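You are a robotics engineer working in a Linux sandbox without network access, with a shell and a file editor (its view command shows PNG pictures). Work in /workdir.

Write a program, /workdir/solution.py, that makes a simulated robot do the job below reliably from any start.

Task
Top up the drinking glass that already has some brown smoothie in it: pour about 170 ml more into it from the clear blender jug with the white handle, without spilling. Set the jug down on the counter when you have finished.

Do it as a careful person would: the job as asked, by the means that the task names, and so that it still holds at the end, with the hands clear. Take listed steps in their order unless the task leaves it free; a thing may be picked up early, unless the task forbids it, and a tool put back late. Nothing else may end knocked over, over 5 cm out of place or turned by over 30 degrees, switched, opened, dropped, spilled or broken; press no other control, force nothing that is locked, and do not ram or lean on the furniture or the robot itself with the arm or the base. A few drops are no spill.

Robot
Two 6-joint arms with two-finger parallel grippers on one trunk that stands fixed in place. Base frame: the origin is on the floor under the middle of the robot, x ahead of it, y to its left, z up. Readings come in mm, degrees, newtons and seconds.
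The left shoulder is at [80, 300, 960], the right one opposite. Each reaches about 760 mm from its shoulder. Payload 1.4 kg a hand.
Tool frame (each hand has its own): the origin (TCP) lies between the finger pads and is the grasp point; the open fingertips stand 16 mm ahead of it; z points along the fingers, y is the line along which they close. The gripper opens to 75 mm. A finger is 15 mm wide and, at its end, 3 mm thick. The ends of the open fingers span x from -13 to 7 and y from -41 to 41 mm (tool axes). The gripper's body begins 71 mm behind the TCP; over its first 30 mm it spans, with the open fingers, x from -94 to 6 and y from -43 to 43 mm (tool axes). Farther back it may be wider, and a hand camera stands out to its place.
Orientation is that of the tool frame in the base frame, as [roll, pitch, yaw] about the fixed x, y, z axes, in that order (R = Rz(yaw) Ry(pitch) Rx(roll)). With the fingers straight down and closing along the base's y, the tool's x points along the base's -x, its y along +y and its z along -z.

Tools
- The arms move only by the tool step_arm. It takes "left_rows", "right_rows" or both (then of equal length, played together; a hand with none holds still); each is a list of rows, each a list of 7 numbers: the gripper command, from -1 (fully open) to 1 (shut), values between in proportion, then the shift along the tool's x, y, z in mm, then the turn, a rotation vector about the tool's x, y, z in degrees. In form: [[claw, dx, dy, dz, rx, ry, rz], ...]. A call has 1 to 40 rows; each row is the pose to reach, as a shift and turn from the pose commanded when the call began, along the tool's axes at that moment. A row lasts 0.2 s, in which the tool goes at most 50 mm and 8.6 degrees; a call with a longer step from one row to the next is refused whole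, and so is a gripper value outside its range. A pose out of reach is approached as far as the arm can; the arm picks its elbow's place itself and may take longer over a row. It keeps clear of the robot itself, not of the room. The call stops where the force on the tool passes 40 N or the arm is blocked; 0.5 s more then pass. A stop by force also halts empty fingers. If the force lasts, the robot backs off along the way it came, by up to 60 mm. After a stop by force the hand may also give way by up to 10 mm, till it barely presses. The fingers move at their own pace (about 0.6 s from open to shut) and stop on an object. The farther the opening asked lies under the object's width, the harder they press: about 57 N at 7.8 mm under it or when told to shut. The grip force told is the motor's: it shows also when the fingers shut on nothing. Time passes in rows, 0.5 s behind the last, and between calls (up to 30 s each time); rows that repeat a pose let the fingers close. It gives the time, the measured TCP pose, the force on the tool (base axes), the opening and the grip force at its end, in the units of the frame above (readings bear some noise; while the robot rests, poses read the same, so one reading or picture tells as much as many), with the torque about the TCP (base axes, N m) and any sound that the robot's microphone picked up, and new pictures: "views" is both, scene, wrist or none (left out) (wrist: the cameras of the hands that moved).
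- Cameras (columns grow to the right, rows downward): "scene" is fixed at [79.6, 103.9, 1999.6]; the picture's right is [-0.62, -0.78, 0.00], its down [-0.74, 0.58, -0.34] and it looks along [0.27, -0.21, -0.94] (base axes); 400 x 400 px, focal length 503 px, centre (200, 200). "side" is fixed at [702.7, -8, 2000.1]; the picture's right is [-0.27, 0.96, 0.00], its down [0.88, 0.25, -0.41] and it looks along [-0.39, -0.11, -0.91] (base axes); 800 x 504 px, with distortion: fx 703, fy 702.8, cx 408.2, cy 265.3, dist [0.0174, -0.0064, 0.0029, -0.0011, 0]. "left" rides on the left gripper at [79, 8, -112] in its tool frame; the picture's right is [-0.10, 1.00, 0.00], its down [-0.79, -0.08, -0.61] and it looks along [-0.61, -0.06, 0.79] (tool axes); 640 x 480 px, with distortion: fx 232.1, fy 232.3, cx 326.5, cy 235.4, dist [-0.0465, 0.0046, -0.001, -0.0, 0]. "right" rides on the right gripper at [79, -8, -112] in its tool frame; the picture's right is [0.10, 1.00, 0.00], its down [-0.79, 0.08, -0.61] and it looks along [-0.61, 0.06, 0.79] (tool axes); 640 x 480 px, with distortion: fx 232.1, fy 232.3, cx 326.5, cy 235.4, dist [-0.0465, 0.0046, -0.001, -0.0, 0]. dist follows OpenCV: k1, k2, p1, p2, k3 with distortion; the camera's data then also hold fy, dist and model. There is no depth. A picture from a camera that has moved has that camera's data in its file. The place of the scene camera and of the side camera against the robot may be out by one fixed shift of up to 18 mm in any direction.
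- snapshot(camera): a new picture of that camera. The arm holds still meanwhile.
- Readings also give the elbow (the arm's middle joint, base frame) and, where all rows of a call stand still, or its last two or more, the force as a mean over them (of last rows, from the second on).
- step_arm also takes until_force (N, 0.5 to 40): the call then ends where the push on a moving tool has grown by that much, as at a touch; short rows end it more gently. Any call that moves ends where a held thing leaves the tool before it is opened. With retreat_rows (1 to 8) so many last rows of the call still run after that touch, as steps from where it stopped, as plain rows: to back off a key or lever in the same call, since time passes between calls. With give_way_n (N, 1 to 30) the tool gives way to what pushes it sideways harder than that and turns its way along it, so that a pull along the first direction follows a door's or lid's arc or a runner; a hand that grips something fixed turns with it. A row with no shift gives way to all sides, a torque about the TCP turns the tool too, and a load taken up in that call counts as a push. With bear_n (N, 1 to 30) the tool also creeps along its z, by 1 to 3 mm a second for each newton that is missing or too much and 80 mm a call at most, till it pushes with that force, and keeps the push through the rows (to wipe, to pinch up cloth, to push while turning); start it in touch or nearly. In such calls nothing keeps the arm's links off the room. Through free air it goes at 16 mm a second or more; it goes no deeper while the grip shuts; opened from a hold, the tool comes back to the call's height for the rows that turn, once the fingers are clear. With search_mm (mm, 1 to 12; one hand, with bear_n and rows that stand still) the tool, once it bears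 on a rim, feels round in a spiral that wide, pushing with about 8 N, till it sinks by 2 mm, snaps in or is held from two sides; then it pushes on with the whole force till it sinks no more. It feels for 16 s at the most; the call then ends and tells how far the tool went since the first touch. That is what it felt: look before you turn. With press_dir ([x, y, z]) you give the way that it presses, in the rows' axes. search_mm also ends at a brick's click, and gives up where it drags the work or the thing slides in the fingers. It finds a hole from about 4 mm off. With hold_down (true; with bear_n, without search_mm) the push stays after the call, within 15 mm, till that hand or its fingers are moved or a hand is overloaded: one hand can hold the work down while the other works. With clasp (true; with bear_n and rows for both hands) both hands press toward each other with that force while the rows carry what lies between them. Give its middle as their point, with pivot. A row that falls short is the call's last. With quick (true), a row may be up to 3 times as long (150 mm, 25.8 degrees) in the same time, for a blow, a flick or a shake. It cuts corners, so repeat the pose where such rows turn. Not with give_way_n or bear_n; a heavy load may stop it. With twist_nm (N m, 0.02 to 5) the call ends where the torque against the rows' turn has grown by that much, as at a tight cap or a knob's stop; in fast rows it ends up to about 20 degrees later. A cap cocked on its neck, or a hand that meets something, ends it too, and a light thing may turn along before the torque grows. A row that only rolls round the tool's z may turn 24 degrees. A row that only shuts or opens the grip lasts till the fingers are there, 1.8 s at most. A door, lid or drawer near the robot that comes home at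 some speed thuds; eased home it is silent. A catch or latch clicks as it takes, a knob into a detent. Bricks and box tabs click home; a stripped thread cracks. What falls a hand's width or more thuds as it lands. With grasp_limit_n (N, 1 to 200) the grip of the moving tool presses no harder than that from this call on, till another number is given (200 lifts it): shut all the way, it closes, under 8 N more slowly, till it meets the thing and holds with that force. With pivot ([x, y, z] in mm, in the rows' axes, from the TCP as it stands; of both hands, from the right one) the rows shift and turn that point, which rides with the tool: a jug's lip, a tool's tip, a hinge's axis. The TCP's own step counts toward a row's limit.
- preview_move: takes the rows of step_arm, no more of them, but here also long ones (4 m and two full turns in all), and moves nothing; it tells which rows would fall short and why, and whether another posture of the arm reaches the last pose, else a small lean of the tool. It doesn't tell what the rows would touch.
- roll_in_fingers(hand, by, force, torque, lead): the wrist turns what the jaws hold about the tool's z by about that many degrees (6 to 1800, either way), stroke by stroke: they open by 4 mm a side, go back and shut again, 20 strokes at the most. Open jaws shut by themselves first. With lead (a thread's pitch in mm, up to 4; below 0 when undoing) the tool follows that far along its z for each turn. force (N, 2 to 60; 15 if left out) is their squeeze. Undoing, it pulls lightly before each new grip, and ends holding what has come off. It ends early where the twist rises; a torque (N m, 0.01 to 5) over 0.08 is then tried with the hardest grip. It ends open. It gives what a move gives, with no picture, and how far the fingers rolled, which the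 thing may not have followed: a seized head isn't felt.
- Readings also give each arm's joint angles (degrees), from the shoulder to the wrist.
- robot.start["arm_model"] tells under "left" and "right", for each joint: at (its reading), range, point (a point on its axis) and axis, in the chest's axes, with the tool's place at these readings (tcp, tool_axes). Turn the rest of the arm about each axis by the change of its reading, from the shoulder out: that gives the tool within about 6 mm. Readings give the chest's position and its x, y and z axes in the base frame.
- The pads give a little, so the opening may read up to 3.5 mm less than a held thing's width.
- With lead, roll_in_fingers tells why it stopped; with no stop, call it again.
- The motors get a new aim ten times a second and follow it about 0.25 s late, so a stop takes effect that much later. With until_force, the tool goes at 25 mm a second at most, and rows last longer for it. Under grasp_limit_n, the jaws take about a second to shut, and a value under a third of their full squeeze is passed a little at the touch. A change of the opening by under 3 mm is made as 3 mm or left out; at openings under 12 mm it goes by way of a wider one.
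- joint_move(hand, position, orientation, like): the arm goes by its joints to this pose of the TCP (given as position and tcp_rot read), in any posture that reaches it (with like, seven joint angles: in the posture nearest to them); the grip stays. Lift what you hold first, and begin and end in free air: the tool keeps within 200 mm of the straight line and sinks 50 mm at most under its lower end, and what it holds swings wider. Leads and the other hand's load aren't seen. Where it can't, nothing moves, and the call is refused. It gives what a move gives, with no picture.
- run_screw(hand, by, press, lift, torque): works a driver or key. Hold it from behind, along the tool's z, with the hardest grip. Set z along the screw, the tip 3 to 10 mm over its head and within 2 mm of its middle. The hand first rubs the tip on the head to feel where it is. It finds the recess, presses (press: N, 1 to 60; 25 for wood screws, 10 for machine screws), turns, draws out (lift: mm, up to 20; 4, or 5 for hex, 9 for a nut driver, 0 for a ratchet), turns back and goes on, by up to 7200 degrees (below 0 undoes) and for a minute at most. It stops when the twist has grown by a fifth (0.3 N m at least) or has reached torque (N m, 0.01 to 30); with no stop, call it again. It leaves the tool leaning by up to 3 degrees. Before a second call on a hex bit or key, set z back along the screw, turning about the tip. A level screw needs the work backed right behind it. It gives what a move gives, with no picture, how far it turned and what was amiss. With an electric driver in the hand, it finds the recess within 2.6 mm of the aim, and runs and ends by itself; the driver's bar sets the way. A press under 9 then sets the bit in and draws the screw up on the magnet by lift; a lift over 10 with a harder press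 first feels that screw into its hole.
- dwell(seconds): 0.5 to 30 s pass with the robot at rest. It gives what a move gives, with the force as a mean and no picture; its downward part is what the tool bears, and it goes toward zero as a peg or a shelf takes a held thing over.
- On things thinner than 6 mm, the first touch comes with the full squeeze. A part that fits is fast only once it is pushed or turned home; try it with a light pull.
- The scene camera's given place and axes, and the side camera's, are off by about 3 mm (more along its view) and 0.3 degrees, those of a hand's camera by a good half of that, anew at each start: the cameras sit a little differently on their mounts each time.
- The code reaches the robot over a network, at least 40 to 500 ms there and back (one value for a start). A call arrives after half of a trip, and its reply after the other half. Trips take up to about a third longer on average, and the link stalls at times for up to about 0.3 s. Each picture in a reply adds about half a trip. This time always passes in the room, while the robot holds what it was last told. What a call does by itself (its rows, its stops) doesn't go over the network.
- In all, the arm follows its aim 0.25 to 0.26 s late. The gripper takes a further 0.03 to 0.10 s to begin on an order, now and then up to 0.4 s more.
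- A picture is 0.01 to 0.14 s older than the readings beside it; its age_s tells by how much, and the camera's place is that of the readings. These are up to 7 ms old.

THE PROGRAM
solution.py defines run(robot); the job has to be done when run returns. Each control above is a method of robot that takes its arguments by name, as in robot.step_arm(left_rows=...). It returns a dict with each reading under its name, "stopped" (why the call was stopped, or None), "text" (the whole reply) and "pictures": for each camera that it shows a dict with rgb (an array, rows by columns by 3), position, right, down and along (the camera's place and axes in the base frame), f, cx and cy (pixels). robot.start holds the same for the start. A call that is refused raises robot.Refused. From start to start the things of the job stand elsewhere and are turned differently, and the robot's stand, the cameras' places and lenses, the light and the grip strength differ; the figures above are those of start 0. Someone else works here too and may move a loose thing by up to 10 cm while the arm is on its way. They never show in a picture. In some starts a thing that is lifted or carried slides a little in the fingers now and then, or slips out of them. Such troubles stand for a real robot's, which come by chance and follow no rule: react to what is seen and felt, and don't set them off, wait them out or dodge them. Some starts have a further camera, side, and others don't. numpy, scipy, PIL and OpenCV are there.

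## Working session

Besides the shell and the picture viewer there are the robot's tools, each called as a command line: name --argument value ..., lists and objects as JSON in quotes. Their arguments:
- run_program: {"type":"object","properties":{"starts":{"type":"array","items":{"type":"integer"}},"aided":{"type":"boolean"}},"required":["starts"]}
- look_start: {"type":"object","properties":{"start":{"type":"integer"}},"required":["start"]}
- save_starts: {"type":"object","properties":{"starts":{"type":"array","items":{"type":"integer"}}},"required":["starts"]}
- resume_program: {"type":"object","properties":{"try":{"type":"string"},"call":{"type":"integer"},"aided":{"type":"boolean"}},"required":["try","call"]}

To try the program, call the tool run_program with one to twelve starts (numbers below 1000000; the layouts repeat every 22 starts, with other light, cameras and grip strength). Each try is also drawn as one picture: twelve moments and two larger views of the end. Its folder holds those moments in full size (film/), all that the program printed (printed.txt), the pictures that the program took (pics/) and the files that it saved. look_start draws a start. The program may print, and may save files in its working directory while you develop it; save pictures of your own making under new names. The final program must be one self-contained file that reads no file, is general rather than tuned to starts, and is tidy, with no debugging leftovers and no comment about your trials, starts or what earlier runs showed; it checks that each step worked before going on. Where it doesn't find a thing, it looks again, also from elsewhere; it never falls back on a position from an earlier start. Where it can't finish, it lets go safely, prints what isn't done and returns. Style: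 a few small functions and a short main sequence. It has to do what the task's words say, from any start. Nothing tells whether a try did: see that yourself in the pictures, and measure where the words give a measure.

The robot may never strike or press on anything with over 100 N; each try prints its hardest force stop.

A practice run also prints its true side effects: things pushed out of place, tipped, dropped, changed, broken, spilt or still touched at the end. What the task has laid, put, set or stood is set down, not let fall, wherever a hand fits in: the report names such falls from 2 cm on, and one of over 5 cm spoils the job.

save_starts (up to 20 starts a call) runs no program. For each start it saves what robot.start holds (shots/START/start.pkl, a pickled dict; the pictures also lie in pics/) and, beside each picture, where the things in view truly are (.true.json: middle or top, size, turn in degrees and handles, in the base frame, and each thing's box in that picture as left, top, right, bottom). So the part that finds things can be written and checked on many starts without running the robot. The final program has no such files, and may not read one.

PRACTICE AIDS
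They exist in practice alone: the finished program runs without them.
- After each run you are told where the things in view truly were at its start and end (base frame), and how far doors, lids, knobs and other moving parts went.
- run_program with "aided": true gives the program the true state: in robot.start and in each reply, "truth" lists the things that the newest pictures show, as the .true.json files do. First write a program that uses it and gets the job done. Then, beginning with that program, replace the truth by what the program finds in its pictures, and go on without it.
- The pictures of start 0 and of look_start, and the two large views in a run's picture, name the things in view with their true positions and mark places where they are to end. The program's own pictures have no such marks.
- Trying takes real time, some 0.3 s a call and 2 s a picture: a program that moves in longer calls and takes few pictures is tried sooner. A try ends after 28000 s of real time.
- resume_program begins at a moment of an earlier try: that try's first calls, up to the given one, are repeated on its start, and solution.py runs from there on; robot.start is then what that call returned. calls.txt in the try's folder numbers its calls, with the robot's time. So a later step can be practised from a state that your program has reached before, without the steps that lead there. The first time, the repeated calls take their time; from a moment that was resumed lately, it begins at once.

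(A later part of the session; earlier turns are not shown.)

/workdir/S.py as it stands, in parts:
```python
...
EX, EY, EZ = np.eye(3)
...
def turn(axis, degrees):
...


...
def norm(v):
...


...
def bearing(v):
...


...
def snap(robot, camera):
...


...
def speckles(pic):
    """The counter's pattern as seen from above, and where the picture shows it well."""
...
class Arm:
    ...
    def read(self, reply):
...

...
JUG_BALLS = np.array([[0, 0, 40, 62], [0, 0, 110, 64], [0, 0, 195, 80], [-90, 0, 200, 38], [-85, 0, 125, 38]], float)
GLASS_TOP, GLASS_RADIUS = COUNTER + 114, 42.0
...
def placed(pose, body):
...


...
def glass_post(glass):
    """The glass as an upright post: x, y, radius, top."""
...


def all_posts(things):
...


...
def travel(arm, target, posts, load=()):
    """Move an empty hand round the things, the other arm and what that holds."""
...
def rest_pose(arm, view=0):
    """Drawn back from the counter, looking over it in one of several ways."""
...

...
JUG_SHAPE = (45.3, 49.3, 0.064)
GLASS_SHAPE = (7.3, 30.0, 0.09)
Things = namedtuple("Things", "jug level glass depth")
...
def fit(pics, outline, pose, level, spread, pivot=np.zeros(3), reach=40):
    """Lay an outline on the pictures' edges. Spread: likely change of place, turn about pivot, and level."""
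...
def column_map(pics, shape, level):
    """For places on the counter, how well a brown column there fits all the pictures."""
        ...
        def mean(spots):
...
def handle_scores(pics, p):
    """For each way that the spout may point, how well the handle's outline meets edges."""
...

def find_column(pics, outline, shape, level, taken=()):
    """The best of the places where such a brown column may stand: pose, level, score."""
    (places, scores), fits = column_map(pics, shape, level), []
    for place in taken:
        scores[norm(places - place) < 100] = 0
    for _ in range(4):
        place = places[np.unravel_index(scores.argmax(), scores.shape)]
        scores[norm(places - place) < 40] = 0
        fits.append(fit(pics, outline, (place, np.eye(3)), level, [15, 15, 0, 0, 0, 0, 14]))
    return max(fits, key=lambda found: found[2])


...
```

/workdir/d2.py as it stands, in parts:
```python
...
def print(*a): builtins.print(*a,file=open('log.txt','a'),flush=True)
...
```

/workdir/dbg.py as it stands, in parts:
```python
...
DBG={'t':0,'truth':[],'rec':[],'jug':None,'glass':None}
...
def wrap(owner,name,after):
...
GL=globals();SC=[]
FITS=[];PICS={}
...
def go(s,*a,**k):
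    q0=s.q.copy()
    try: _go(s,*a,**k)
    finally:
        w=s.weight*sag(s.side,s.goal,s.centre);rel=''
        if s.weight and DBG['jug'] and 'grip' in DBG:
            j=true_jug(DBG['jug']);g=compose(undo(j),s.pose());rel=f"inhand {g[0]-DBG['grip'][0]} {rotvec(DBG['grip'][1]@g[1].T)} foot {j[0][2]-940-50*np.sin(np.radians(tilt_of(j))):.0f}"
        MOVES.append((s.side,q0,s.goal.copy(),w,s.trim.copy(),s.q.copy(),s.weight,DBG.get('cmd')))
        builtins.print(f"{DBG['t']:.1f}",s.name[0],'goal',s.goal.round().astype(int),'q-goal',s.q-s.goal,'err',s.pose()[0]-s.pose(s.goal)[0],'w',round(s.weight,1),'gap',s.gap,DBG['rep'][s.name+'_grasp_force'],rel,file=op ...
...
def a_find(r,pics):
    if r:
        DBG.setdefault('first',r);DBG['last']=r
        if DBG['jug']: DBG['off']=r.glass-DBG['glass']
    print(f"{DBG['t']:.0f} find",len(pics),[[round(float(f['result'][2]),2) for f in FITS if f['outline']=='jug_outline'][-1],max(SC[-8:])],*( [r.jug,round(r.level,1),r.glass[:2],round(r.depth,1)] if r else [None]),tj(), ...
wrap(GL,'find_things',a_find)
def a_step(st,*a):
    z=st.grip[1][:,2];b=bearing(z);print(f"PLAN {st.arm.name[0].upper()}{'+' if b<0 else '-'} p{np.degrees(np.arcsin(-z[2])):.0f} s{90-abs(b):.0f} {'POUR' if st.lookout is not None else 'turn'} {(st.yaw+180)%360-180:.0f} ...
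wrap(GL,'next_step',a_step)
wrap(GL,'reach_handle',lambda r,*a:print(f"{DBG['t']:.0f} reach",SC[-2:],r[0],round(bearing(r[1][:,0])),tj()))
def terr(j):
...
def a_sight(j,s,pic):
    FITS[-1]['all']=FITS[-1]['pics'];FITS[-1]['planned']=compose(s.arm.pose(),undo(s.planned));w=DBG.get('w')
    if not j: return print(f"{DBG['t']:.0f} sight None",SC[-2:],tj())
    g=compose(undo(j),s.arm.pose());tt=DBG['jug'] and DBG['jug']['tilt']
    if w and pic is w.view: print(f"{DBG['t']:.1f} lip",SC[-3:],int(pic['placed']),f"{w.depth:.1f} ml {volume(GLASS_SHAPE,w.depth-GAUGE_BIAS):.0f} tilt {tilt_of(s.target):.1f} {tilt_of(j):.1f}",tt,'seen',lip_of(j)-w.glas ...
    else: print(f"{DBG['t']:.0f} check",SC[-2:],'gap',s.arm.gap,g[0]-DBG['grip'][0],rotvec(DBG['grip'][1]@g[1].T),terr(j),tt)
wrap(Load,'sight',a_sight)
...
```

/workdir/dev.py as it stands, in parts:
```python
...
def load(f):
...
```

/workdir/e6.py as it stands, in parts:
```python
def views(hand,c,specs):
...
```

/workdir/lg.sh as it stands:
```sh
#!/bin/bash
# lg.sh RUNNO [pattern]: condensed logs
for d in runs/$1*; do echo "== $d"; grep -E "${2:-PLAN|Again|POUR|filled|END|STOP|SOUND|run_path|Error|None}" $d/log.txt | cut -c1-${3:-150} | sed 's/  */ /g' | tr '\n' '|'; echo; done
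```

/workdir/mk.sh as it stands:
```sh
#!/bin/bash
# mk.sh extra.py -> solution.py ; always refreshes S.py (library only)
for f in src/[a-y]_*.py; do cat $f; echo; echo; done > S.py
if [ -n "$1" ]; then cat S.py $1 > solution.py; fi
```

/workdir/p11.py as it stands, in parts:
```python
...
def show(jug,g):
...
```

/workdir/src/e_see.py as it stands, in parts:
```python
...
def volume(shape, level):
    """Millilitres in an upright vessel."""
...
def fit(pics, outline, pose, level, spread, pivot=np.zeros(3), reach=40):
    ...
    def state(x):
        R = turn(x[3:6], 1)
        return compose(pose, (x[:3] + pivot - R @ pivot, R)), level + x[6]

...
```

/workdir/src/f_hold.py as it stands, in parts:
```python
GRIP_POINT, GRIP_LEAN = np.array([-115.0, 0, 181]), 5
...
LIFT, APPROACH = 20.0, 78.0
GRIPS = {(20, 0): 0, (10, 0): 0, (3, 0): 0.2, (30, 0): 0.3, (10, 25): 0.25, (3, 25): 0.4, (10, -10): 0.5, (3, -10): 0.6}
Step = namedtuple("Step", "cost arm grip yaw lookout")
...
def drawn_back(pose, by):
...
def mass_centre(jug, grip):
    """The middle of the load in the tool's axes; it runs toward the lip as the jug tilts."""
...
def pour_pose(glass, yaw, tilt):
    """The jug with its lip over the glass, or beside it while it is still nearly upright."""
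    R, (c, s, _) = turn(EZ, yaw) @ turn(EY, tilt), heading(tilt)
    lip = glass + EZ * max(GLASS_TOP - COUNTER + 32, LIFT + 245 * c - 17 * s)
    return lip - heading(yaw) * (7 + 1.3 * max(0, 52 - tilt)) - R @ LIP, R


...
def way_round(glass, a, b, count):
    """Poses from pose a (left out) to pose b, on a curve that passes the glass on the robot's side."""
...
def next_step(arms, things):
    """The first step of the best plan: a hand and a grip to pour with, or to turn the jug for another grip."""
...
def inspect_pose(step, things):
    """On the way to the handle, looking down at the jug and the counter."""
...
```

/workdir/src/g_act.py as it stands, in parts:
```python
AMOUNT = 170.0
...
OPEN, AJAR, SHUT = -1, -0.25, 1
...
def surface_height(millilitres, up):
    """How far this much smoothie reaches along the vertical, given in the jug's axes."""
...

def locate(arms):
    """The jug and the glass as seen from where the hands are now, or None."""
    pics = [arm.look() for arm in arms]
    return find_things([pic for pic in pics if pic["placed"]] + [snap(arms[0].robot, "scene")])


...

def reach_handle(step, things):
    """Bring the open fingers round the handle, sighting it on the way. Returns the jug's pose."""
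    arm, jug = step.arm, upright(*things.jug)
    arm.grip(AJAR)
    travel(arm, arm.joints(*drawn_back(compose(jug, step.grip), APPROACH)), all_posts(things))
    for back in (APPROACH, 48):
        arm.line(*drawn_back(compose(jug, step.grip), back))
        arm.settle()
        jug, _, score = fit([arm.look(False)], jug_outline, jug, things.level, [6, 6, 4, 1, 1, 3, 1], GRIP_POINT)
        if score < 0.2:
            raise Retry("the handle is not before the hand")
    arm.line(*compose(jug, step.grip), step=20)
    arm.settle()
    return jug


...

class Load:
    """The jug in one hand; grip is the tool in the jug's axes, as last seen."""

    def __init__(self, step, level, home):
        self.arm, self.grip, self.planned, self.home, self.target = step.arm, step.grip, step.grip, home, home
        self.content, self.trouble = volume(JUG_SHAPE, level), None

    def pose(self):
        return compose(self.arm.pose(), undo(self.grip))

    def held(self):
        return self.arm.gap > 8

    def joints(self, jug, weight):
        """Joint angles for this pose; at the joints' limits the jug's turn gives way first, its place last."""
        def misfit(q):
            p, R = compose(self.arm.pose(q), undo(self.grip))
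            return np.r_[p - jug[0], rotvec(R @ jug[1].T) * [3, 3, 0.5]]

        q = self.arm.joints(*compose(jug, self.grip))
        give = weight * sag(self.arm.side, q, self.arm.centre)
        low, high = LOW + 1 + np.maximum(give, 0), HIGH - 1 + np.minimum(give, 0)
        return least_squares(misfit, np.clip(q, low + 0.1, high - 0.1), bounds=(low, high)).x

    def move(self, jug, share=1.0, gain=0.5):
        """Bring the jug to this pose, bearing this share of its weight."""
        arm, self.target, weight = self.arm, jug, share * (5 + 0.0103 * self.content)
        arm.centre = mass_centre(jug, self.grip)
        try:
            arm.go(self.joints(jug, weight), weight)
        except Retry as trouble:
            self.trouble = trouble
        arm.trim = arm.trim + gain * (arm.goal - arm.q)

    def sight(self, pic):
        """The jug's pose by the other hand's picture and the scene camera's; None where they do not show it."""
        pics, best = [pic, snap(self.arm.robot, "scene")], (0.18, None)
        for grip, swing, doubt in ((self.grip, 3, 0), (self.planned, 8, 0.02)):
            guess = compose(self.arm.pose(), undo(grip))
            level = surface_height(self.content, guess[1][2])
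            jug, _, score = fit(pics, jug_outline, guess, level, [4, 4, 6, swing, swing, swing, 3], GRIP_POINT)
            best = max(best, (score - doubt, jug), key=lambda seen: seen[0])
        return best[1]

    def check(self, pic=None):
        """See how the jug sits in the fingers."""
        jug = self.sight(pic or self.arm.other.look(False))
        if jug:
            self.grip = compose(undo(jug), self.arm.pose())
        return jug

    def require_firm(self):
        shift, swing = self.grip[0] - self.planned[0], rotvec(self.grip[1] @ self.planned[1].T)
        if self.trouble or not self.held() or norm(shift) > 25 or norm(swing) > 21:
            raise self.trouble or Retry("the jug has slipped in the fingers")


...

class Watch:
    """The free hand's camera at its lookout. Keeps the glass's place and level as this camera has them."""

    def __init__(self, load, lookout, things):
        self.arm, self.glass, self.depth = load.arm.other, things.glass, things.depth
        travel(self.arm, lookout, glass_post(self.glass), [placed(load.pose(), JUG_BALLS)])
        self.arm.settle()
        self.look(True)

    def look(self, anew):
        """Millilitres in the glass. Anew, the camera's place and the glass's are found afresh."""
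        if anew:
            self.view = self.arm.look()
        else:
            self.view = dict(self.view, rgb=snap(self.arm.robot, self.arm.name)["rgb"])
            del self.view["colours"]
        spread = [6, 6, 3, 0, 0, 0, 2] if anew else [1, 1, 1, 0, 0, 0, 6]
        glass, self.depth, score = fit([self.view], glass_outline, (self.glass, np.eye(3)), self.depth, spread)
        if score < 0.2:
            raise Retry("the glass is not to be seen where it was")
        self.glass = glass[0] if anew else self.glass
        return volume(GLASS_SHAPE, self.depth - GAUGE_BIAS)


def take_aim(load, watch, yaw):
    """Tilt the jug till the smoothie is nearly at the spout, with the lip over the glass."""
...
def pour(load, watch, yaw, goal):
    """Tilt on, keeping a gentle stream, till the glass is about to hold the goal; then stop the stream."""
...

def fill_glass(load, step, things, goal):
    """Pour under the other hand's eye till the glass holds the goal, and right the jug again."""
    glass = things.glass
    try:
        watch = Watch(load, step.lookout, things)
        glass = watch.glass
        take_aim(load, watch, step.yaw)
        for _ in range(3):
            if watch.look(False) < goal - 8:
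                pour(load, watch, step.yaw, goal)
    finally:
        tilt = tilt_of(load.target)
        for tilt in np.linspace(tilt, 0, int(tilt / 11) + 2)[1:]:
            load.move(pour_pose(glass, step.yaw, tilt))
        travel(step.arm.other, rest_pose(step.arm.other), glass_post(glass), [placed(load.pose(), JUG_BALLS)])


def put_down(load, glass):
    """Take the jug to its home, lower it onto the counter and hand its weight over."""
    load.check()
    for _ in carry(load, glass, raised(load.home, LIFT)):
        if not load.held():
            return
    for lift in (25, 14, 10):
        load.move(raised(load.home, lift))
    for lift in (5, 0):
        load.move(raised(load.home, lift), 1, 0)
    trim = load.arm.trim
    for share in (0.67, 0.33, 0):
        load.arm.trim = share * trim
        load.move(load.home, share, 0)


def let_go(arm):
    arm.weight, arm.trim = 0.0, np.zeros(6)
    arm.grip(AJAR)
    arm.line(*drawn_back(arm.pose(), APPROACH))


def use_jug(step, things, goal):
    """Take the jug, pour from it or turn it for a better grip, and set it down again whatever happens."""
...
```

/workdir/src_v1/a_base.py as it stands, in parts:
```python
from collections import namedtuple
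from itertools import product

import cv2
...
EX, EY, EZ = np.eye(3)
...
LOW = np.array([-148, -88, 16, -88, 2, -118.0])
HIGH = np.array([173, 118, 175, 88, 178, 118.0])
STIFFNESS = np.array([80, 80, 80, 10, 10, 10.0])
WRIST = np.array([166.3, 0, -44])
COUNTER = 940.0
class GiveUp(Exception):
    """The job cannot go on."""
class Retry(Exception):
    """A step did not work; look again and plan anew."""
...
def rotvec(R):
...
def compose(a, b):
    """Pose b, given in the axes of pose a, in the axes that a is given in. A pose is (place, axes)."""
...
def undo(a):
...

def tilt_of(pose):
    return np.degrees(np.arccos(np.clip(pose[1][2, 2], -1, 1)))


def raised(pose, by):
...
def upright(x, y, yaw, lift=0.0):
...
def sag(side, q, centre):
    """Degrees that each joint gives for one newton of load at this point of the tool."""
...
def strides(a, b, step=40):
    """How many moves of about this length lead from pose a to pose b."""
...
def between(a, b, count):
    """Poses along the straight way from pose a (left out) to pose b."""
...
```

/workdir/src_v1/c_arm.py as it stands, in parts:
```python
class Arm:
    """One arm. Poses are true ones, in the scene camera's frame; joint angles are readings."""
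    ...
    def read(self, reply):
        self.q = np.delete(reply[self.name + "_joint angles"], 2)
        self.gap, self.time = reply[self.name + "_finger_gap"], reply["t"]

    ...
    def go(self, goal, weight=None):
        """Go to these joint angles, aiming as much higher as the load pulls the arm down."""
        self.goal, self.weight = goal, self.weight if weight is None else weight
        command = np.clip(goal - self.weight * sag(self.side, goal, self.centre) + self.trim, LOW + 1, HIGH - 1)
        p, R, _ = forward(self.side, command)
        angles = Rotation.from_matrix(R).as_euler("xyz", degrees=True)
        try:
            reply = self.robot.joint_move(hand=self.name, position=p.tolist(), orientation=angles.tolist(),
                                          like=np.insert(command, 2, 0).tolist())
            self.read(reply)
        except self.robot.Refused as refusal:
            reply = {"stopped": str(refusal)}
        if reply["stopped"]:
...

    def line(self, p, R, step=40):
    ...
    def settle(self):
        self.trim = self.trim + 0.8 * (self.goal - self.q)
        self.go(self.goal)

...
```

```bash
cd /workdir; python - <<'E'
p='src/e_see.py';s=open(p).read()
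i=s.index('def find_column')
s=s[:i]+'''def find_column(pics, outline, shape, levels, taken=()):
    """The best of the places where a brown column of about one of these heights may stand: pose, level, score."""
    fits = []
    for level in levels:
        places, scores = column_map(pics, shape, level)
        for place in taken:
            scores[norm(places - place) < 100] = 0
        for _ in range(7):
            place = places[np.unravel_index(scores.argmax(), scores.shape)]
            scores[norm(places - place) < 40] = 0
            fits.append(fit(pics, outline, (place, np.eye(3)), level, [15, 15, 0, 0, 0, 0, 14]))
    return max(fits, key=lambda found: found[2] - max(0, abs(found[1] - np.mean(levels)) - 35) / 50)


def find_glass(pics, jug):
    return find_column(pics, glass_outline, GLASS_SHAPE, (45, 80), [jug[0]])


def find_things(pics):
    """The jug and the glass, or None where the pictures do not show both well."""
    jug, level, _ = find_column(pics, column_outline, JUG_SHAPE, (72, 92))
    yaws, scores = handle_scores(pics, jug[0])
    jug, level, good = fit(pics, jug_outline, (jug[0], turn(EZ, yaws[scores.argmax()])), level, [5, 5, 0, 0, 0, 4, 4])
    glass, depth, fair = find_glass(pics, jug)
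    return Things(np.r_[jug[0][:2], bearing(jug[1][:, 0])], level, glass[0], depth) if min(good, fair) > 0.28 else None
'''
open(p,'w').write(s)
E
./mk.sh; cat > p22.py <<'E'
from devs import *
import S as lib
from multiprocessing import Pool
S=pickle.load(open('v/set.pkl','rb'))
def one(i):
    d,t,pics,T,g=S[i];t0=time.time();sc=[]
    f0=lib.fit
    def f(*a,**k):
        r=f0(*a,**k)
        if a[1] is jug_outline: sc.append(r[2])
        return r
    lib.fit=f;g0=lib.find_glass
    def fg(*a):
        r=g0(*a);sc.append(r[2]);return r
    lib.find_glass=fg
    r=lib.find_things(pics);lib.fit=f0;lib.find_glass=g0
    if not r: return d,f'NONE {np.round(sc,2).tolist()}'
    off=r.glass[:2]-g[:2];e=r.jug[:2]-T[0][:2]-off;ey=(r.jug[2]-bearing(T[1][:,0])+180)%360-180
    return d,f"{'BAD ' if norm(e)>12 or abs(ey)>6 or norm(off)>25 else ''}{r.level:.0f}/{r.depth:.0f} {min(sc):.2f}"+(f' {time.time()-t0:.0f}s' if i==0 else '')
if __name__=='__main__':
    last=None
    for d,o in Pool(4).map(one,range(len(S))):
        if d!=last: print('\n',d,end=' ');last=d
        print(o,end=' | ')
E
nproc; OMP_NUM_THREADS=1 python p22.py
```

```text
2

 035_start0 101/42 0.43 4s | 101/42 0.42 | 102/42 0.43 | 101/42 0.40 | 82/87 0.42 | 
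 035_start1 94/42 0.44 | 94/42 0.44 | 95/42 0.49 | 73/87 0.46 | 
 035_start10 105/42 0.44 | 86/85 0.44 | 
 035_start2 104/41 0.46 | 103/41 0.43 | 84/86 0.48 | 
 035_start21 104/41 0.43 | 104/41 0.38 | 104/41 0.41 | 104/40 0.44 | 86/83 0.40 | 
 035_start4 108/41 0.40 | 108/41 0.38 | 108/41 0.40 | 90/81 0.37 | 
 036_start11 106/41 0.44 | 87/84 0.45 | 
 036_start12 99/41 0.42 | 100/42 0.41 | 97/46 0.42 | 98/46 0.41 | 80/87 0.42 | 
 036_start3 96/41 0.36 | 95/42 0.37 | 75/88 0.40 | 74/88 0.38 | 74/88 0.39 | 75/88 0.39 | 74/88 0.38 | 74/88 0.39 | 
 036_start5 98/41 0.36 | 98/41 0.35 | 98/41 0.36 | 98/41 0.36 | 98/41 0.36 | 98/41 0.37 | 98/41 0.37 | 97/41 0.37 | 97/41 0.39 | 98/41 0.36 | 
 036_start6 108/41 0.35 | 108/41 0.41 | 89/87 0.39 | 
 036_start7 106/40 0.44 | 107/40 0.42 | 107/40 0.44 | 106/41 0.42 | 
 036_start8 102/42 0.44 | 102/42 0.44 | 102/42 0.41 | 101/42 0.44 | 102/43 0.42 | 102/42 0.43 | 101/40 0.41 | 102/42 0.40 | 101/42 0.41 | 101/42 0.42 | 102/42 0.41 | 101/42 0.40 | 102/42 0.41 | 101/42 0.43 | 
 036_start9 94/42 0.33 | 93/42 0.37 | 72/87 0.37 | 
```

```bash
cd /workdir; python - <<'E'
p='src/a_base.py';s=open(p).read()
s=s.replace('from collections import namedtuple\n','from collections import namedtuple\nfrom contextlib import suppress\n')
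s=s.replace('WRIST = np','FRICTION = np.array([0.18, 0.55, 0.5, 0.3, 0.3, 0.2])\nWRIST = np')
open(p,'w').write(s)

p='src/c_arm.py';s=open(p).read()
s=s.replace('''        self.gap, self.time = reply[self.name + "_finger_gap"], reply["t"]''','''        self.gap, self.force, self.time = reply[self.name + "_finger_gap"], reply[self.name + "_grasp_force"], reply["t"]''')
s=s.replace('''        """Go to these joint angles, aiming as much higher as the load pulls the arm down."""
        self.goal, self.weight = goal, self.weight if weight is None else weight
        command = np.clip(goal - self.weight * sag(self.side, goal, self.centre) + self.trim, LOW + 1, HIGH - 1)
''','''        """Go to these joint angles, aiming past them by what the load and the joints' friction take away."""
        self.goal, self.weight = goal, self.weight if weight is None else weight
        drag = FRICTION * (1 + self.weight / 18) * np.clip((goal - self.q) / 0.3, -1, 1)
        command = np.clip(goal + drag - self.weight * sag(self.side, goal, self.centre) + self.trim, LOW + 1, HIGH - 1)
''')
s=s.replace('self.trim + 0.8 * (self.goal - self.q)','self.trim + 0.3 * (self.goal - self.q)')
open(p,'w').write(s)

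p='src/e_see.py';s=open(p).read()
s=s.replace('min(good, fair) > 0.28','min(good, fair) > 0.3')
open(p,'w').write(s)

p='src/f_hold.py';s=open(p).read()
s=s.replace('max(GLASS_TOP - COUNTER + 32, LIFT','max(GLASS_TOP - COUNTER + 32 + max(0, 64 - tilt), LIFT')
s=s.replace('GRIPS = {(20, 0): 0, (10, 0): 0, (3, 0): 0.2, (30, 0): 0.3, (10, 25): 0.25, (3, 25): 0.4, (10, -10): 0.5, (3, -10): 0.6}',
 'GRIPS = {(10, 0): 0, (20, 0): 0.15, (3, 0): 0.2, (30, 0): 0.3, (10, 25): 0.1, (3, 25): 0.3, (10, 50): 0.2, (25, 50): 0.3,\n         (10, -10): 0.5, (3, -10): 0.6}')
open(p,'w').write(s)

p='src/g_act.py';s=open(p).read()
a=s.index('def locate');b=s.index('def reach_handle')
s=s[:a]+'''def views(arms):
    """Pictures of those hand cameras whose place could be found, and of the scene camera."""
    pics = [arm.look() for arm in arms]
    return [pic for pic in pics if pic["placed"]] + [snap(arms[0].robot, "scene")]


def survey(arms, known):
    """Draw both hands back and find the things; look from elsewhere till they show."""
    for view in range(6):
        for arm in arms:
            with suppress(Retry):
                travel(arm, rest_pose(arm, view), all_posts(known) if known else [])
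        things = find_things(views(arms))
        if things:
            return things
    raise GiveUp("the jug and the glass are not both seen standing on the counter")


def require_glass(pics, things, jug):
    """Where the glass does not show in its place, see that it does not show elsewhere."""
    if fit(pics, glass_outline, (things.glass, np.eye(3)), things.depth, [4, 4, 0, 0, 0, 0, 2])[2] < 0.22:
        glass, _, score = find_glass(pics, jug)
        if score > 0.33 and norm(glass[0] - things.glass) > 15:
            raise Retry("the glass has been moved")


def inspect(step, things):
    """Go near the handle and see that nothing has been moved meanwhile."""
    travel(step.arm, inspect_pose(step, things), all_posts(things))
    pics = views((step.arm, step.arm.other))
    jug, _, score = fit(pics, jug_outline, upright(*things.jug), things.level, [6, 6, 0, 0, 0, 4, 2])
    if score < 0.25 or norm(jug[0][:2] - things.jug[:2]) > 15:
        raise Retry("the jug is no longer where it was")
    require_glass(pics, things, jug)
    return things._replace(jug=np.r_[jug[0][:2], bearing(jug[1][:, 0])])


'''+s[b:]
s=s.replace('''        if score < 0.2:
            raise Retry("the handle is not before the hand")''','''        if score < 0.3:
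            raise Retry("the handle is not before the hand")''')
a=s.index('class Load');b=s.index('class Watch')
s=s[:a]+'''class Load:
    """The jug in one hand; grip is the tool in the jug's axes, as last seen."""

    def __init__(self, step, level, jug):
        self.arm, self.grip, self.planned = step.arm, step.grip, step.grip
        self.home = self.target = upright(*jug[0][:2], bearing(jug[1][:, 0]))
        self.content, self.trouble, self.pics = volume(JUG_SHAPE, level), None, []

    def pose(self):
        return compose(self.arm.pose(), undo(self.grip))

    def held(self):
        return self.arm.gap > 8

    def squeeze(self):
        """Shut fingers that do not press."""
        for _ in range(3):
            if self.arm.force < 25:
                self.arm.grip(SHUT)

    def joints(self, jug, weight):
        """Joint angles for this pose; at the joints' limits the jug's turn gives way first, its place last."""
        def misfit(q):
            p, R = compose(self.arm.pose(q), undo(self.grip))
            return np.r_[p - jug[0], rotvec(R @ jug[1].T) * [3, 3, 0.5]]

        q = self.arm.joints(*compose(jug, self.grip))
        give = weight * sag(self.arm.side, q, self.arm.centre)
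        low, high = LOW + 2 + np.maximum(give, 0), HIGH - 2 + np.minimum(give, 0)
        return least_squares(misfit, np.clip(q, low + 0.1, high - 0.1), bounds=(low, high)).x

    def move(self, jug, share=1.0, gain=0.5):
        """Bring the jug to this pose, bearing this share of its weight; gain trims away the error that is left."""
        arm, self.target, weight = self.arm, jug, share * (5 + 0.0103 * self.content)
        arm.centre = mass_centre(jug, self.grip)
        try:
            arm.go(self.joints(jug, weight), weight)
        except Retry as trouble:
            self.trouble = trouble
        arm.trim = arm.trim + gain * np.clip(arm.goal - arm.q, -1.5, 1.5)
        self.squeeze()

    def sight(self, pic):
        """The jug's pose by the other hand's picture and the scene camera's; None where they do not show it."""
        self.pics, best = [pic, snap(self.arm.robot, "scene")], (0.18, None)
        sunk = compose(about(GRIP_POINT, turn(EY, -14)), self.planned)
        for grip, swing, doubt in ((self.grip, 3, 0), (self.planned, 7, 0.05), (sunk, 8, 0.07)):
            guess = compose(self.arm.pose(), undo(grip))
            level = surface_height(self.content, guess[1][2])
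            jug, _, score = fit(self.pics, jug_outline, guess, level, [4, 4, 6, swing, swing, swing, 3], GRIP_POINT)
            best = max(best, (score - doubt, jug), key=lambda seen: seen[0])
        return best[1]

    def check(self, pic=None):
        """See how the jug sits in the fingers."""
        jug = self.sight(pic or self.arm.other.look(False))
        if jug:
            self.grip = compose(undo(jug), self.arm.pose())
        return jug

    def require_firm(self):
        shift, swing = self.grip[0] - self.planned[0], rotvec(self.grip[1] @ self.planned[1].T)
        if self.trouble or not 8 < self.arm.gap < 21 or norm(shift) > 25 or norm(swing) > 21:
            raise self.trouble or Retry("the handle does not sit firmly in the fingers")


def turn_jug(load, yaw):
    """Turn the jug where it stands, letting its foot slide on the counter."""
    start = load.pose()
    end = start[0], turn(EZ, yaw)
    for pose in between(start, end, strides(start, end, 30)):
        load.move(pose, 0.3, 0)
        load.require_firm()
    load.move(end, 0, 0)


def pick_up(load):
    start = load.pose()
    for share, lift in ((0.3, 0), (0.6, 2), (0.88, 4), (1, LIFT)):
        load.move(raised(start, lift), share, 0)
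        load.require_firm()
    for _ in range(2):
        load.check()
        load.require_firm()
        load.move(raised(load.home, LIFT))


def carry(load, glass, jug):
    """Carry the jug low round the glass to this pose, stopping for a look at it after each stride."""
    for pose in way_round(glass, load.target, jug, strides(load.target, jug)):
        load.move(pose)
        load.check()
        yield


'''+s[b:]
a=s.index('def fill_glass')
s=s[:a]+'''def fill_glass(load, step, things, goal):
    """Pour under the other hand's eye till the glass holds the goal, and right the jug again."""
    glass = things.glass
    try:
        watch = Watch(load, step.lookout, things)
        glass = watch.glass
        take_aim(load, watch, step.yaw)
        for _ in range(3):
            if watch.look(False) > goal - 8:
                return
            pour(load, watch, step.yaw, goal)
    finally:
        tilt = tilt_of(load.target)
        for tilt in np.linspace(tilt, 0, int(tilt / 11) + 2)[1:]:
            load.move(pour_pose(glass, step.yaw, tilt))
            load.check()
        travel(step.arm.other, rest_pose(step.arm.other), glass_post(glass), [placed(load.pose(), JUG_BALLS)])


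def put_down(load, glass):
    """Take the jug to its home, lower it onto the counter and hand its weight over."""
    if not load.check():
        load.grip = load.planned
    for _ in carry(load, glass, raised(load.home, LIFT)):
        if not load.held():
            return
    for lift in (10, 4):
        load.move(raised(load.home, lift), 1, 0)
    trim = load.arm.trim
    for share in (0.8, 0.55, 0.3, 0):
        load.arm.trim = share * trim
        load.move(load.home, share, 0)


def serve(load, step, things, goal):
    """Lift the jug, pour from it, and set it down again whatever happens."""
    try:
        pick_up(load)
        for _ in carry(load, things.glass, pour_pose(things.glass, step.yaw, 0)):
            load.require_firm()
            require_glass(load.pics, things, load.pose())
        fill_glass(load, step, things, goal)
    finally:
        if load.held():
            put_down(load, things.glass)


def let_go(arm):
    arm.weight, arm.trim = 0.0, np.zeros(6)
    arm.grip(AJAR)
    arm.line(*drawn_back(arm.pose(), APPROACH))


def use_jug(step, things, goal):
    """Take the handle, pour or turn the jug for a better grip, and let go."""
    load = Load(step, things.level, reach_handle(step, things))
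    try:
        load.squeeze()
        load.require_firm()
        if step.lookout is None:
            turn_jug(load, step.yaw)
        else:
            serve(load, step, things, goal)
    finally:
        let_go(step.arm)
'''
open(p,'w').write(s)

p='src/a_base.py';s=open(p).read()
s=s.replace('''def tilt_of(pose):''','''def about(point, R):
    """The pose that turns things about a point."""
    return point - R @ point, R


def tilt_of(pose):''')
open(p,'w').write(s)
p='src/e_see.py';s=open(p).read()
s=s.replace('''        R = turn(x[3:6], 1)
        return compose(pose, (x[:3] + pivot - R @ pivot, R)), level + x[6]''','''        p, R = about(pivot, turn(x[3:6], 1))
        return compose(pose, (p + x[:3], R)), level + x[6]''')
open(p,'w').write(s)

open('src/h_main.py','w').write('''def wake(robot):
    """Both arms, with hands that stand low drawn up clear of the counter."""
    reference = speckles(robot.start["pictures"]["scene"])
    arms = left, right = Arm(robot, "left", reference), Arm(robot, "right", reference)
    left.other, right.other = right, left
    for arm in arms:
        if arm.q[2] > 105:
            with suppress(Retry):
                arm.line(arm.pose()[0] + [-30, 0, 130], arm.pose()[1])
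    return arms


def take_step(arms, things, goal):
    """Plan and do one step. Returns the things as they should stand now, and whether the pour went through."""
    step = next_step(arms, things)
    try:
        things = inspect(step, things)
        use_jug(step, things, goal)
    except Retry as trouble:
        print("Trying again:", trouble)
        return things, False
    if step.lookout is None:
        return things._replace(jug=np.r_[things.jug[:2], step.yaw]), False
    return things, True


def run(robot):
    arms, added = wake(robot), 0
    try:
        things = survey(arms, None)
        before = volume(GLASS_SHAPE, things.depth)
        for _ in range(14):
            things, poured = take_step(arms, things, before + AMOUNT)
            things = survey(arms, things)
            added = volume(GLASS_SHAPE, things.depth) - before
            if added > AMOUNT - (30 if poured else 15):
                print(f"Done: about {added:.0f} ml poured into the glass, and the jug stands on the counter.")
                return
        raise GiveUp("the steps keep failing")
    except GiveUp as trouble:
        print(f"Not done: {trouble}. About {added:.0f} of the {AMOUNT:.0f} ml were last seen added to the glass.")
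''')
s=open('dbg.py').read()
s=s.replace("print(f\"{DBG['t']:.0f} check\",SC[-2:]","print(f\"{DBG['t']:.0f} check\",SC[-3:]").replace("lip\",SC[-3:]","lip\",SC[-4:]").replace("sight None\",SC[-2:]","sight None\",SC[-3:]")
s=s.replace("max(SC[-8:])","max(SC[-14:])")
s=s.replace("z=st.grip[1][:,2]","z=(turn(EY,-GRIP_LEAN)@st.grip[1])[:,2]")
s=s.replace("wrap(GL,'reach_handle'","wrap(GL,'inspect',lambda r,*a:print(f\"{DBG['t']:.0f} inspect\",SC[-2:]))\nwrap(GL,'require_glass',lambda r,*a:SC[-1]<0.3 and print(f\"{DBG['t']:.0f} glass low\",[round(float(f['result'][2]),2) for f in FITS[-15:] if f['outline']=='glass_outline']))\nwrap(GL,'reach_handle'")
s=s.replace("if s.weight and DBG['jug']","if s.gap<40 and DBG['jug']").replace("foot {j[0][2]-940-50*np.sin(np.radians(tilt_of(j))):.0f}\"","foot {j[0][2]-940-50*np.sin(np.radians(tilt_of(j))):.0f} tilt {tilt_of(j):.0f}\"")
open('dbg.py','w').write(s)
s=open('p11.py').read()
s=s.replace("z=st.grip[1][:,2]","z=(turn(EY,-GRIP_LEAN)@st.grip[1])[:,2]")
open('p11.py','w').write(s)
s=open('lg.sh').read().replace('Again','again|one:');open('lg.sh','w').write(s)
E
./mk.sh dbg.py; python p11.py
```

```text
0 111 R+ p10 s0 POUR 90 (2.16) ; watch 171 360 ask -1 2.0
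1 -155 L- p20 s0 turn -89 (4.85) ; R- p10 s0 POUR 0 (2.82) ; watch 121 302 ask -13 4.1
2 91 R+ p3 s0 POUR 100 (2.48) ; watch -179 360 ask -1 1.6
3 124 R+ p10 s0 POUR 80 (2.08) ; watch 161 360 ask -1 1.9
4 -27 L+ p10 s25 turn 9 (4.70) ; L+ p3 s0 POUR 40 (3.40) ; watch -111 430 ask 1 1.6
5 -102 R- p3 s0 turn -36 (5.87) ; R- p10 s50 turn 12 (4.44) ; L+ p3 s0 POUR 30 (3.07) ; watch -101 430 ask 1 2.8
6 -112 R- p10 s0 POUR 10 (3.36) ; watch 131 302 ask -13 2.1
7 55 R+ p10 s25 turn 37 (4.55) ; L+ p3 s0 POUR 40 (3.24) ; watch -111 430 ask 1 1.6
8 115 R+ p10 s25 turn 55 (4.18) ; L+ p10 s0 POUR 30 (2.90) ; watch -111 430 ask 1 2.8
9 -173 L- p3 s0 POUR -50 (3.43) ; watch -131 360 ask 1 1.4
10 2 L+ p10 s0 POUR 20 (2.80) ; watch -111 362 ask 13 1.9
11 -4 L+ p10 s0 POUR 30 (2.77) ; watch -111 430 ask 1 1.0
12 15 L+ p10 s0 POUR 30 (3.07) ; watch -101 362 ask 13 1.1
13 -11 R- p10 s25 turn -53 (4.68) ; R- p10 s0 POUR -10 (3.34) ; watch 111 302 ask -13 3.1
14 -105 R- p10 s0 turn -45 (5.55) ; R- p10 s50 turn 3 (4.38) ; L+ p3 s0 POUR 30 (3.01) ; watch -101 430 ask 1 2.9
15 85 R+ p10 s0 POUR 90 (2.11) ; watch 171 360 ask -1 2.0
16 -2 L+ p10 s0 POUR 40 (3.04) ; watch -111 430 ask 1 1.3
17 96 R+ p10 s0 POUR 80 (2.01) ; watch 161 360 ask -1 1.9
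18 74 L+ p3 s0 POUR 30 (3.11) ; watch -111 430 ask 1 1.5
19 7 L+ p10 s0 POUR 20 (3.01) ; watch -101 302 ask 13 1.9
20 4 L+ p10 s0 POUR 40 (2.86) ; watch -101 430 ask 1 1.5
21 82 R+ p10 s25 turn 52 (3.97) ; L+ p10 s0 POUR 30 (2.69) ; watch -101 430 ask 1 2.9
```

run_program --starts '[12,7,8,5,3,14]' --aided true

```text
start 12: the program ran to its end; ended at 648 s after 1007 calls; force stops 0; side effects: none; picture: runs/038_start12/film.png
truly, at the start (base frame, mm): blender jug middle [615.0, -85.0, 1063.0], turned 15.0 degrees; patterned glass middle [547.0, 169.0, 997.0], turned 123.0 degrees; top left drawer middle [624.0, 445.0, 813.0], slid to 0.0 (shut 0.0, open 475.0); pulse button middle [653.0, 540.0, 986.0], slid to -0.0 (shut 0.0, open 4.0)
truly, at the end (base frame, mm): blender jug middle [561.0, 0.0, 1063.0], turned 39.0 degrees; patterned glass middle [547.0, 169.0, 997.0], turned 123.0 degrees
truly, parts that move: top left drawer slides from 0 (shut) to 475 (open) mm: 0 at the start, 0 to 0 on the way, 0 at the end; pulse button slides from 0 (shut) to 4 (open) mm: -0 at the start, -0 to -0 on the way, -0 at the end

start 7: the program ran to its end; ended at 160 s after 243 calls; force stops 0; side effects: none; picture: runs/038_start7/film.png
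truly, at the start (base frame, mm): blender jug middle [583.0, -163.0, 1063.0], turned 55.0 degrees; patterned glass middle [698.0, 181.0, 997.0], turned 56.0 degrees; top left drawer middle [624.0, 445.0, 813.0], slid to 0.0 (shut 0.0, open 475.0); pulse button middle [653.0, 540.0, 986.0], slid to -0.0 (shut 0.0, open 4.0)
truly, at the end (base frame, mm): blender jug middle [586.0, -171.0, 1063.0], turned 37.0 degrees; patterned glass middle [698.0, 181.0, 997.0], turned 56.0 degrees
truly, parts that move: top left drawer slides from 0 (shut) to 475 (open) mm: 0 at the start, 0 to 0 on the way, 0 at the end; pulse button slides from 0 (shut) to 4 (open) mm: -0 at the start, -0 to -0 on the way, -0 at the end

start 8: the program ran to its end; ended at 153 s after 261 calls; force stops 0; side effects: none; picture: runs/038_start8/film.png
truly, at the start (base frame, mm): blender jug middle [572.0, -111.0, 1063.0], turned 115.0 degrees; patterned glass middle [646.0, 198.0, 997.0], turned 170.0 degrees; top left drawer middle [674.0, 445.0, 813.0], slid to 0.0 (shut 0.0, open 475.0); right counter cupboard door middle [477.0, -379.0, 530.0], turned to 0.0 degrees (shut 0.0, open 108.0)
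truly, at the end (base frame, mm): blender jug middle [550.0, -119.0, 1063.0], turned 46.0 degrees; patterned glass middle [646.0, 198.0, 997.0], turned 170.0 degrees
truly, parts that move: top left drawer slides from 0 (shut) to 475 (open) mm: 0 at the start, 0 to 0 on the way, 0 at the end; right counter cupboard door turns from 0 (shut) to 108 (open) degrees: 0 at the start, 0 to 0 on the way, 0 at the end

start 5: the program ran to its end; ended at 94 s after 85 calls; force stops 0; side effects: none; picture: runs/038_start5/film.png
truly, at the start (base frame, mm): blender jug middle [640.0, -109.0, 1063.0], turned -102.0 degrees; patterned glass middle [597.0, 157.0, 997.0], turned -31.0 degrees; right counter cupboard door middle [527.0, -279.0, 530.0], turned to 0.0 degrees (shut 0.0, open 108.0)
truly, at the end (base frame, mm): blender jug middle [622.0, -151.0, 1063.0], turned 14.0 degrees; patterned glass middle [597.0, 157.0, 997.0], turned -31.0 degrees
truly, parts that move: right counter cupboard door turns from 0 (shut) to 108 (open) degrees: 0 at the start, 0 to 0 on the way, 0 at the end

start 3: the program ran to its end; ended at 168 s after 200 calls; force stops 0; side effects: none; picture: runs/038_start3/film.png
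truly, at the start (base frame, mm): blender jug middle [521.0, -297.0, 1063.0], turned 124.0 degrees; patterned glass middle [547.0, 56.0, 997.0], turned -136.0 degrees; pulse button middle [653.0, 490.0, 986.0], slid to -0.0 (shut 0.0, open 4.0); top left drawer middle [624.0, 395.0, 813.0], slid to 0.0 (shut 0.0, open 475.0); blender speed dial middle [647.0, 550.0, 993.0], turned to 0.0 degrees (shut 0.0, open 135.0)
truly, at the end (base frame, mm): blender jug middle [516.0, -303.0, 1063.0], turned 123.0 degrees; patterned glass middle [547.0, 56.0, 997.0], turned -136.0 degrees
truly, parts that move: pulse button slides from 0 (shut) to 4 (open) mm: -0 at the start, -0 to -0 on the way, -0 at the end; top left drawer slides from 0 (shut) to 475 (open) mm: 0 at the start, 0 to 0 on the way, 0 at the end; blender speed dial turns from 0 (shut) to 135 (open) degrees: 0 at the start, 0 to 0 on the way, 0 at the end

start 14: the program ran to its end; ended at 239 s after 335 calls; force stops 0; side effects: none; picture: runs/038_start14/film.png
truly, at the start (base frame, mm): blender jug middle [594.0, -164.0, 1063.0], turned -105.0 degrees; patterned glass middle [587.0, 124.0, 997.0], turned -7.0 degrees; top left drawer middle [624.0, 445.0, 813.0], slid to 0.0 (shut 0.0, open 475.0); pulse button middle [653.0, 540.0, 986.0], slid to -0.0 (shut 0.0, open 4.0)
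truly, at the end (base frame, mm): blender jug middle [568.0, -197.0, 1063.0], turned 0.0 degrees; patterned glass middle [587.0, 124.0, 997.0], turned -7.0 degrees
truly, parts that move: top left drawer slides from 0 (shut) to 475 (open) mm: 0 at the start, 0 to 0 on the way, 0 at the end; pulse button slides from 0 (shut) to 4 (open) mm: -0 at the start, -0 to -0 on the way, -0 at the end
```

```bash
cd /workdir; ./lg.sh 038 "PLAN|again|one:|POUR|filled|END|STOP|SOUND|run_path|Error|None|glass low" 110 | cut -c1-1500; python ps.py 038 | head -50
```

```text
== runs/038_start12
PLAN L+ p10 s0 POUR 30 (3.07)|Trying again: the handle does not sit firmly in the fingers|PLAN L+ p10 s0 POUR 30 (3.01)|Trying again: the handle does not sit firmly in the fingers|PLAN L+ p10 s0 POUR 30 (3.00)|Trying again: the handle does not sit firmly in the fingers|PLAN L+ p10 s0 POUR 30 (3.01)|Trying again: the handle does not sit firmly in the fingers|PLAN L+ p10 s0 POUR 30 (3.00)|196 glass low [0.32, 0.36, 0.26]|198 glass low [0.21, 0.21, 0.22, 0.17, 0.14, 0.2, 0.2, 0.2, 0.26, 0.27, 0.23, 0.26, 0.19, 0.2, 0.21]|201 glass low [0.18, 0.15, 0.13, 0.18, 0.37, 0.36, 0.37, 0.37, 0.23, 0.24, 0.37, 0.27]|Trying again: the handle does not sit firmly in the fingers|PLAN L+ p10 s0 POUR 30 (2.99)|263 glass low [0.34, 0.35, 0.27]|264 glass low [0.21, 0.21, 0.18, 0.11, 0.18, 0.2, 0.18, 0.14, 0.25, 0.27, 0.26, 0.22, 0.2, 0.24, 0.14]|268 glass low [0.18, 0.18, 0.17, 0.14, 0.34, 0.35, 0.35, 0.35, 0.22, 0.19, 0.3, 0.27]|Trying again: the handle does not sit firmly in the fingers|PLAN L+ p10 s0 POUR 30 (2.98)|Trying again: the handle does not sit firmly in the fingers|PLAN L+ p10 s0 POUR 30 (2.98)|383 glass low [0.34, 0.35, 0.24]|Trying again: the handle does not sit firmly in the fingers|PLAN L+ p10 s0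 POUR 30 (2.97)|431 glass low [0.35, 0.36, 0.22]|432 glass low [0.21, 0.21, 0.2, 0.26, 0.2, 0.13, 0.14, 0.17, 0.27, 0.26, 0.23, 0.2, 0.21, 0.19, 0.16]|Trying again: the handle does not sit firmly in the fingers|PLAN L+ p10 s0 POUR 30 (2.96)|485 glass low [0.35, 0.35, 0.25]|Trying again: th
== runs/038_start14
PLAN R- p10 s0 turn -45 (5.64)|PLAN R- p10 s50 turn 5 (4.50)|PLAN L+ p3 s0 POUR 20 (3.17)|Trying again: the handle does not sit firmly in the fingers|PLAN L+ p3 s0 POUR 20 (3.28)|149 glass low [0.2, 0.13, 0.18, 0.15, 0.2, 0.16, 0.15, 0.12, 0.14, 0.18, 0.18, 0.17, 0.18, 0.21, 0.12]|151 glass low [0.12, 0.16, 0.13, 0.18, 0.17, 0.17, 0.2, 0.2, 0.24, 0.16, 0.27, 0.18, 0.22, 0.17, 0.27]|153 glass low [0.17, 0.17, 0.2, 0.2, 0.24, 0.16, 0.27, 0.18, 0.22, 0.17, 0.27, 0.25]|171 POUR brim 69.5 have 102 goal 276|214 filled 86.6 ml 275|Done: about 163 ml poured into the glass, and the jug stands on the counter.|END 238.2 glass +163 jug -174|
== runs/038_start3
PLAN R+ p10 s0 POUR 80 (2.11)|77 POUR brim 70.0 have 107 goal 276|139 filled 90.0 ml 290|Done: about 188 ml poured into the glass, and the jug stands on the counter.|END 166.3 glass +188 jug -181|
== runs/038_start5
PLAN R- p3 s0 turn -37 (5.99)|PLAN R- p10 s50 turn 17 (4.55)|Not done: no hand can take the jug's handle and pour from here. About 1 of the 170 ml were last seen added to |END 91.7 glass +1 jug -5|
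== runs/038_start7
PLAN R+ p10 s25 turn 37 (4.56)|PLAN L+ p3 s0 POUR 40 (3.30)|70 glass low [0.36, 0.3, 0.36, 0.25]|71 glass low [0.3, 0.36, 0.25, 0.25]|73 glass low [0.21, 0.22, 0.15, 0.11, 0.16, 0.28, 0.17, 0.25, 0.28, 0.28, 0.17, 0.28, 0.1, 0.17, 0.28]|75 glass low [0.17, 0.23, 0.23, 0.19, 0.11, 0.17, 0.18, 0.17, 0.26, 0.25, 0.18, 0.1, 0.17, 0.26, 0.26]|93 POUR brim 67.5 have 101 goal 272|136 filled 85.6 ml 271|Done: about 169 ml poured into the glass, and the jug stands on the counter.|END 159.4 glass +169 jug -152|
== runs/038_start8
PLAN R+ p10 s25 turn 49 (4.20)|PLAN L+ p10 s0 POUR 40 (2.95)|77 glass low [0.22, 0.23, 0.22, 0.11, 0.28, 0.23, 0.22, 0.22, 0.27, 0.11, 0.22, 0.17, 0.22, 0.22, 0.23]|79 glass low [0.13, 0.17, 0.23, 0.12, 0.11, 0.24, 0.23, 0.13, 0.24, 0.13, 0.23, 0.24, 0.23, 0.14, 0.16]|95 POUR brim 68.5 have 105 goal 279|133 filled 88.6 ml 284|Done: about 179 ml poured into the glass, and the jug stands on the counter.|END 152.4 glass +179 jug -169|
== runs/038_start12
  27.8 l gap 19.3->19.6 F 54.1 foot 1->1 dp [ 0. -1.  2.] dr [10.  4.  0.]
  29.2 l gap 19.6->19.8 F 53.5 foot 1->2 dp [ 2. -2.  3.] dr [ 8.  2. -0.]
  66.1 l gap 19.3->19.3 F 53.6 foot 1->3 dp [ 3. -1.  1.] dr [8. 3. 1.]
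  107.4 l gap 19.1->19.3 F 53.4 foot -0->1 dp [ 2. -4.  1.] dr [ 9.  6. -1.]
  108.7 l gap 19.3->18.6 F 53.2 foot 1->1 dp [1. 1. 4.] dr [ 3.  2. -8.]
  148.6 l gap 19.3->19.6 F 54.1 foot 1->3 dp [ 2. -2.  0.] dr [9. 4. 0.]
  190.4 l gap 18.9->19.1 F 53.6 foot 1->1 dp [ 2. -1.  0.] dr [ 7.  5. -2.]
  257.3 l gap 18.9->19.1 F 54.2 foot 0->1 dp [ 2. -2.  2.] dr [ 7.  4. -2.]
  287.2 l gap 17.2->17.5 F 53.7 foot 22->16 dp [ 2. -2.  0.] dr [6. 4. 0.]
  335.4 l gap 19.3->19.6 F 54.4 foot 0->5 dp [ 0. -4.  0.] dr [8. 2. 1.]
  336.7 l gap 19.6->19.8 F 53.2 foot 5->0 dp [-0. -1.  3.] dr [ 6.  3. -1.]
  377.0 l gap 19.1->19.6 F 53.7 foot 0->1 dp [ 3. -2.  1.] dr [11.  6. -2.]
  425.6 l gap 18.4->18.2 F 53.9 foot 0->3 dp [ 2. -1.  0.] dr [ 6.  4. -4.]
  426.9 l gap 18.2->17.2 F 54.2 foot 3->2 dp [1. 2. 2.] dr [ 0.  1. -7.]
  479.0 l gap 18.9->19.1 F 53.6 foot 0->1 dp [ 3. -3.  1.] dr [ 9.  6. -4.]
  526.5 l gap 19.6->19.8 F 54.4 foot 0->2 dp [ 1. -4.  1.] dr [9. 5. 0.]
  527.8 l gap 19.8->19.3 F 54.0 foot 2->2 dp [4. 1. 3.] dr [  8.   5. -10.]
== runs/038_start14
== runs/038_start3
== runs/038_start5
== runs/038_start7
== runs/038_start8
  68.2 l gap 18.7->18.7 F 55.6 foot 0->7 dp [ 3. -2. -1.] dr [ 8.  4. -1.]
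  71.7 l gap 18.5->16.1 F 55.4 foot 9->21 dp [ 0.  1. -3.] dr [ 7.  1. -0.]
```

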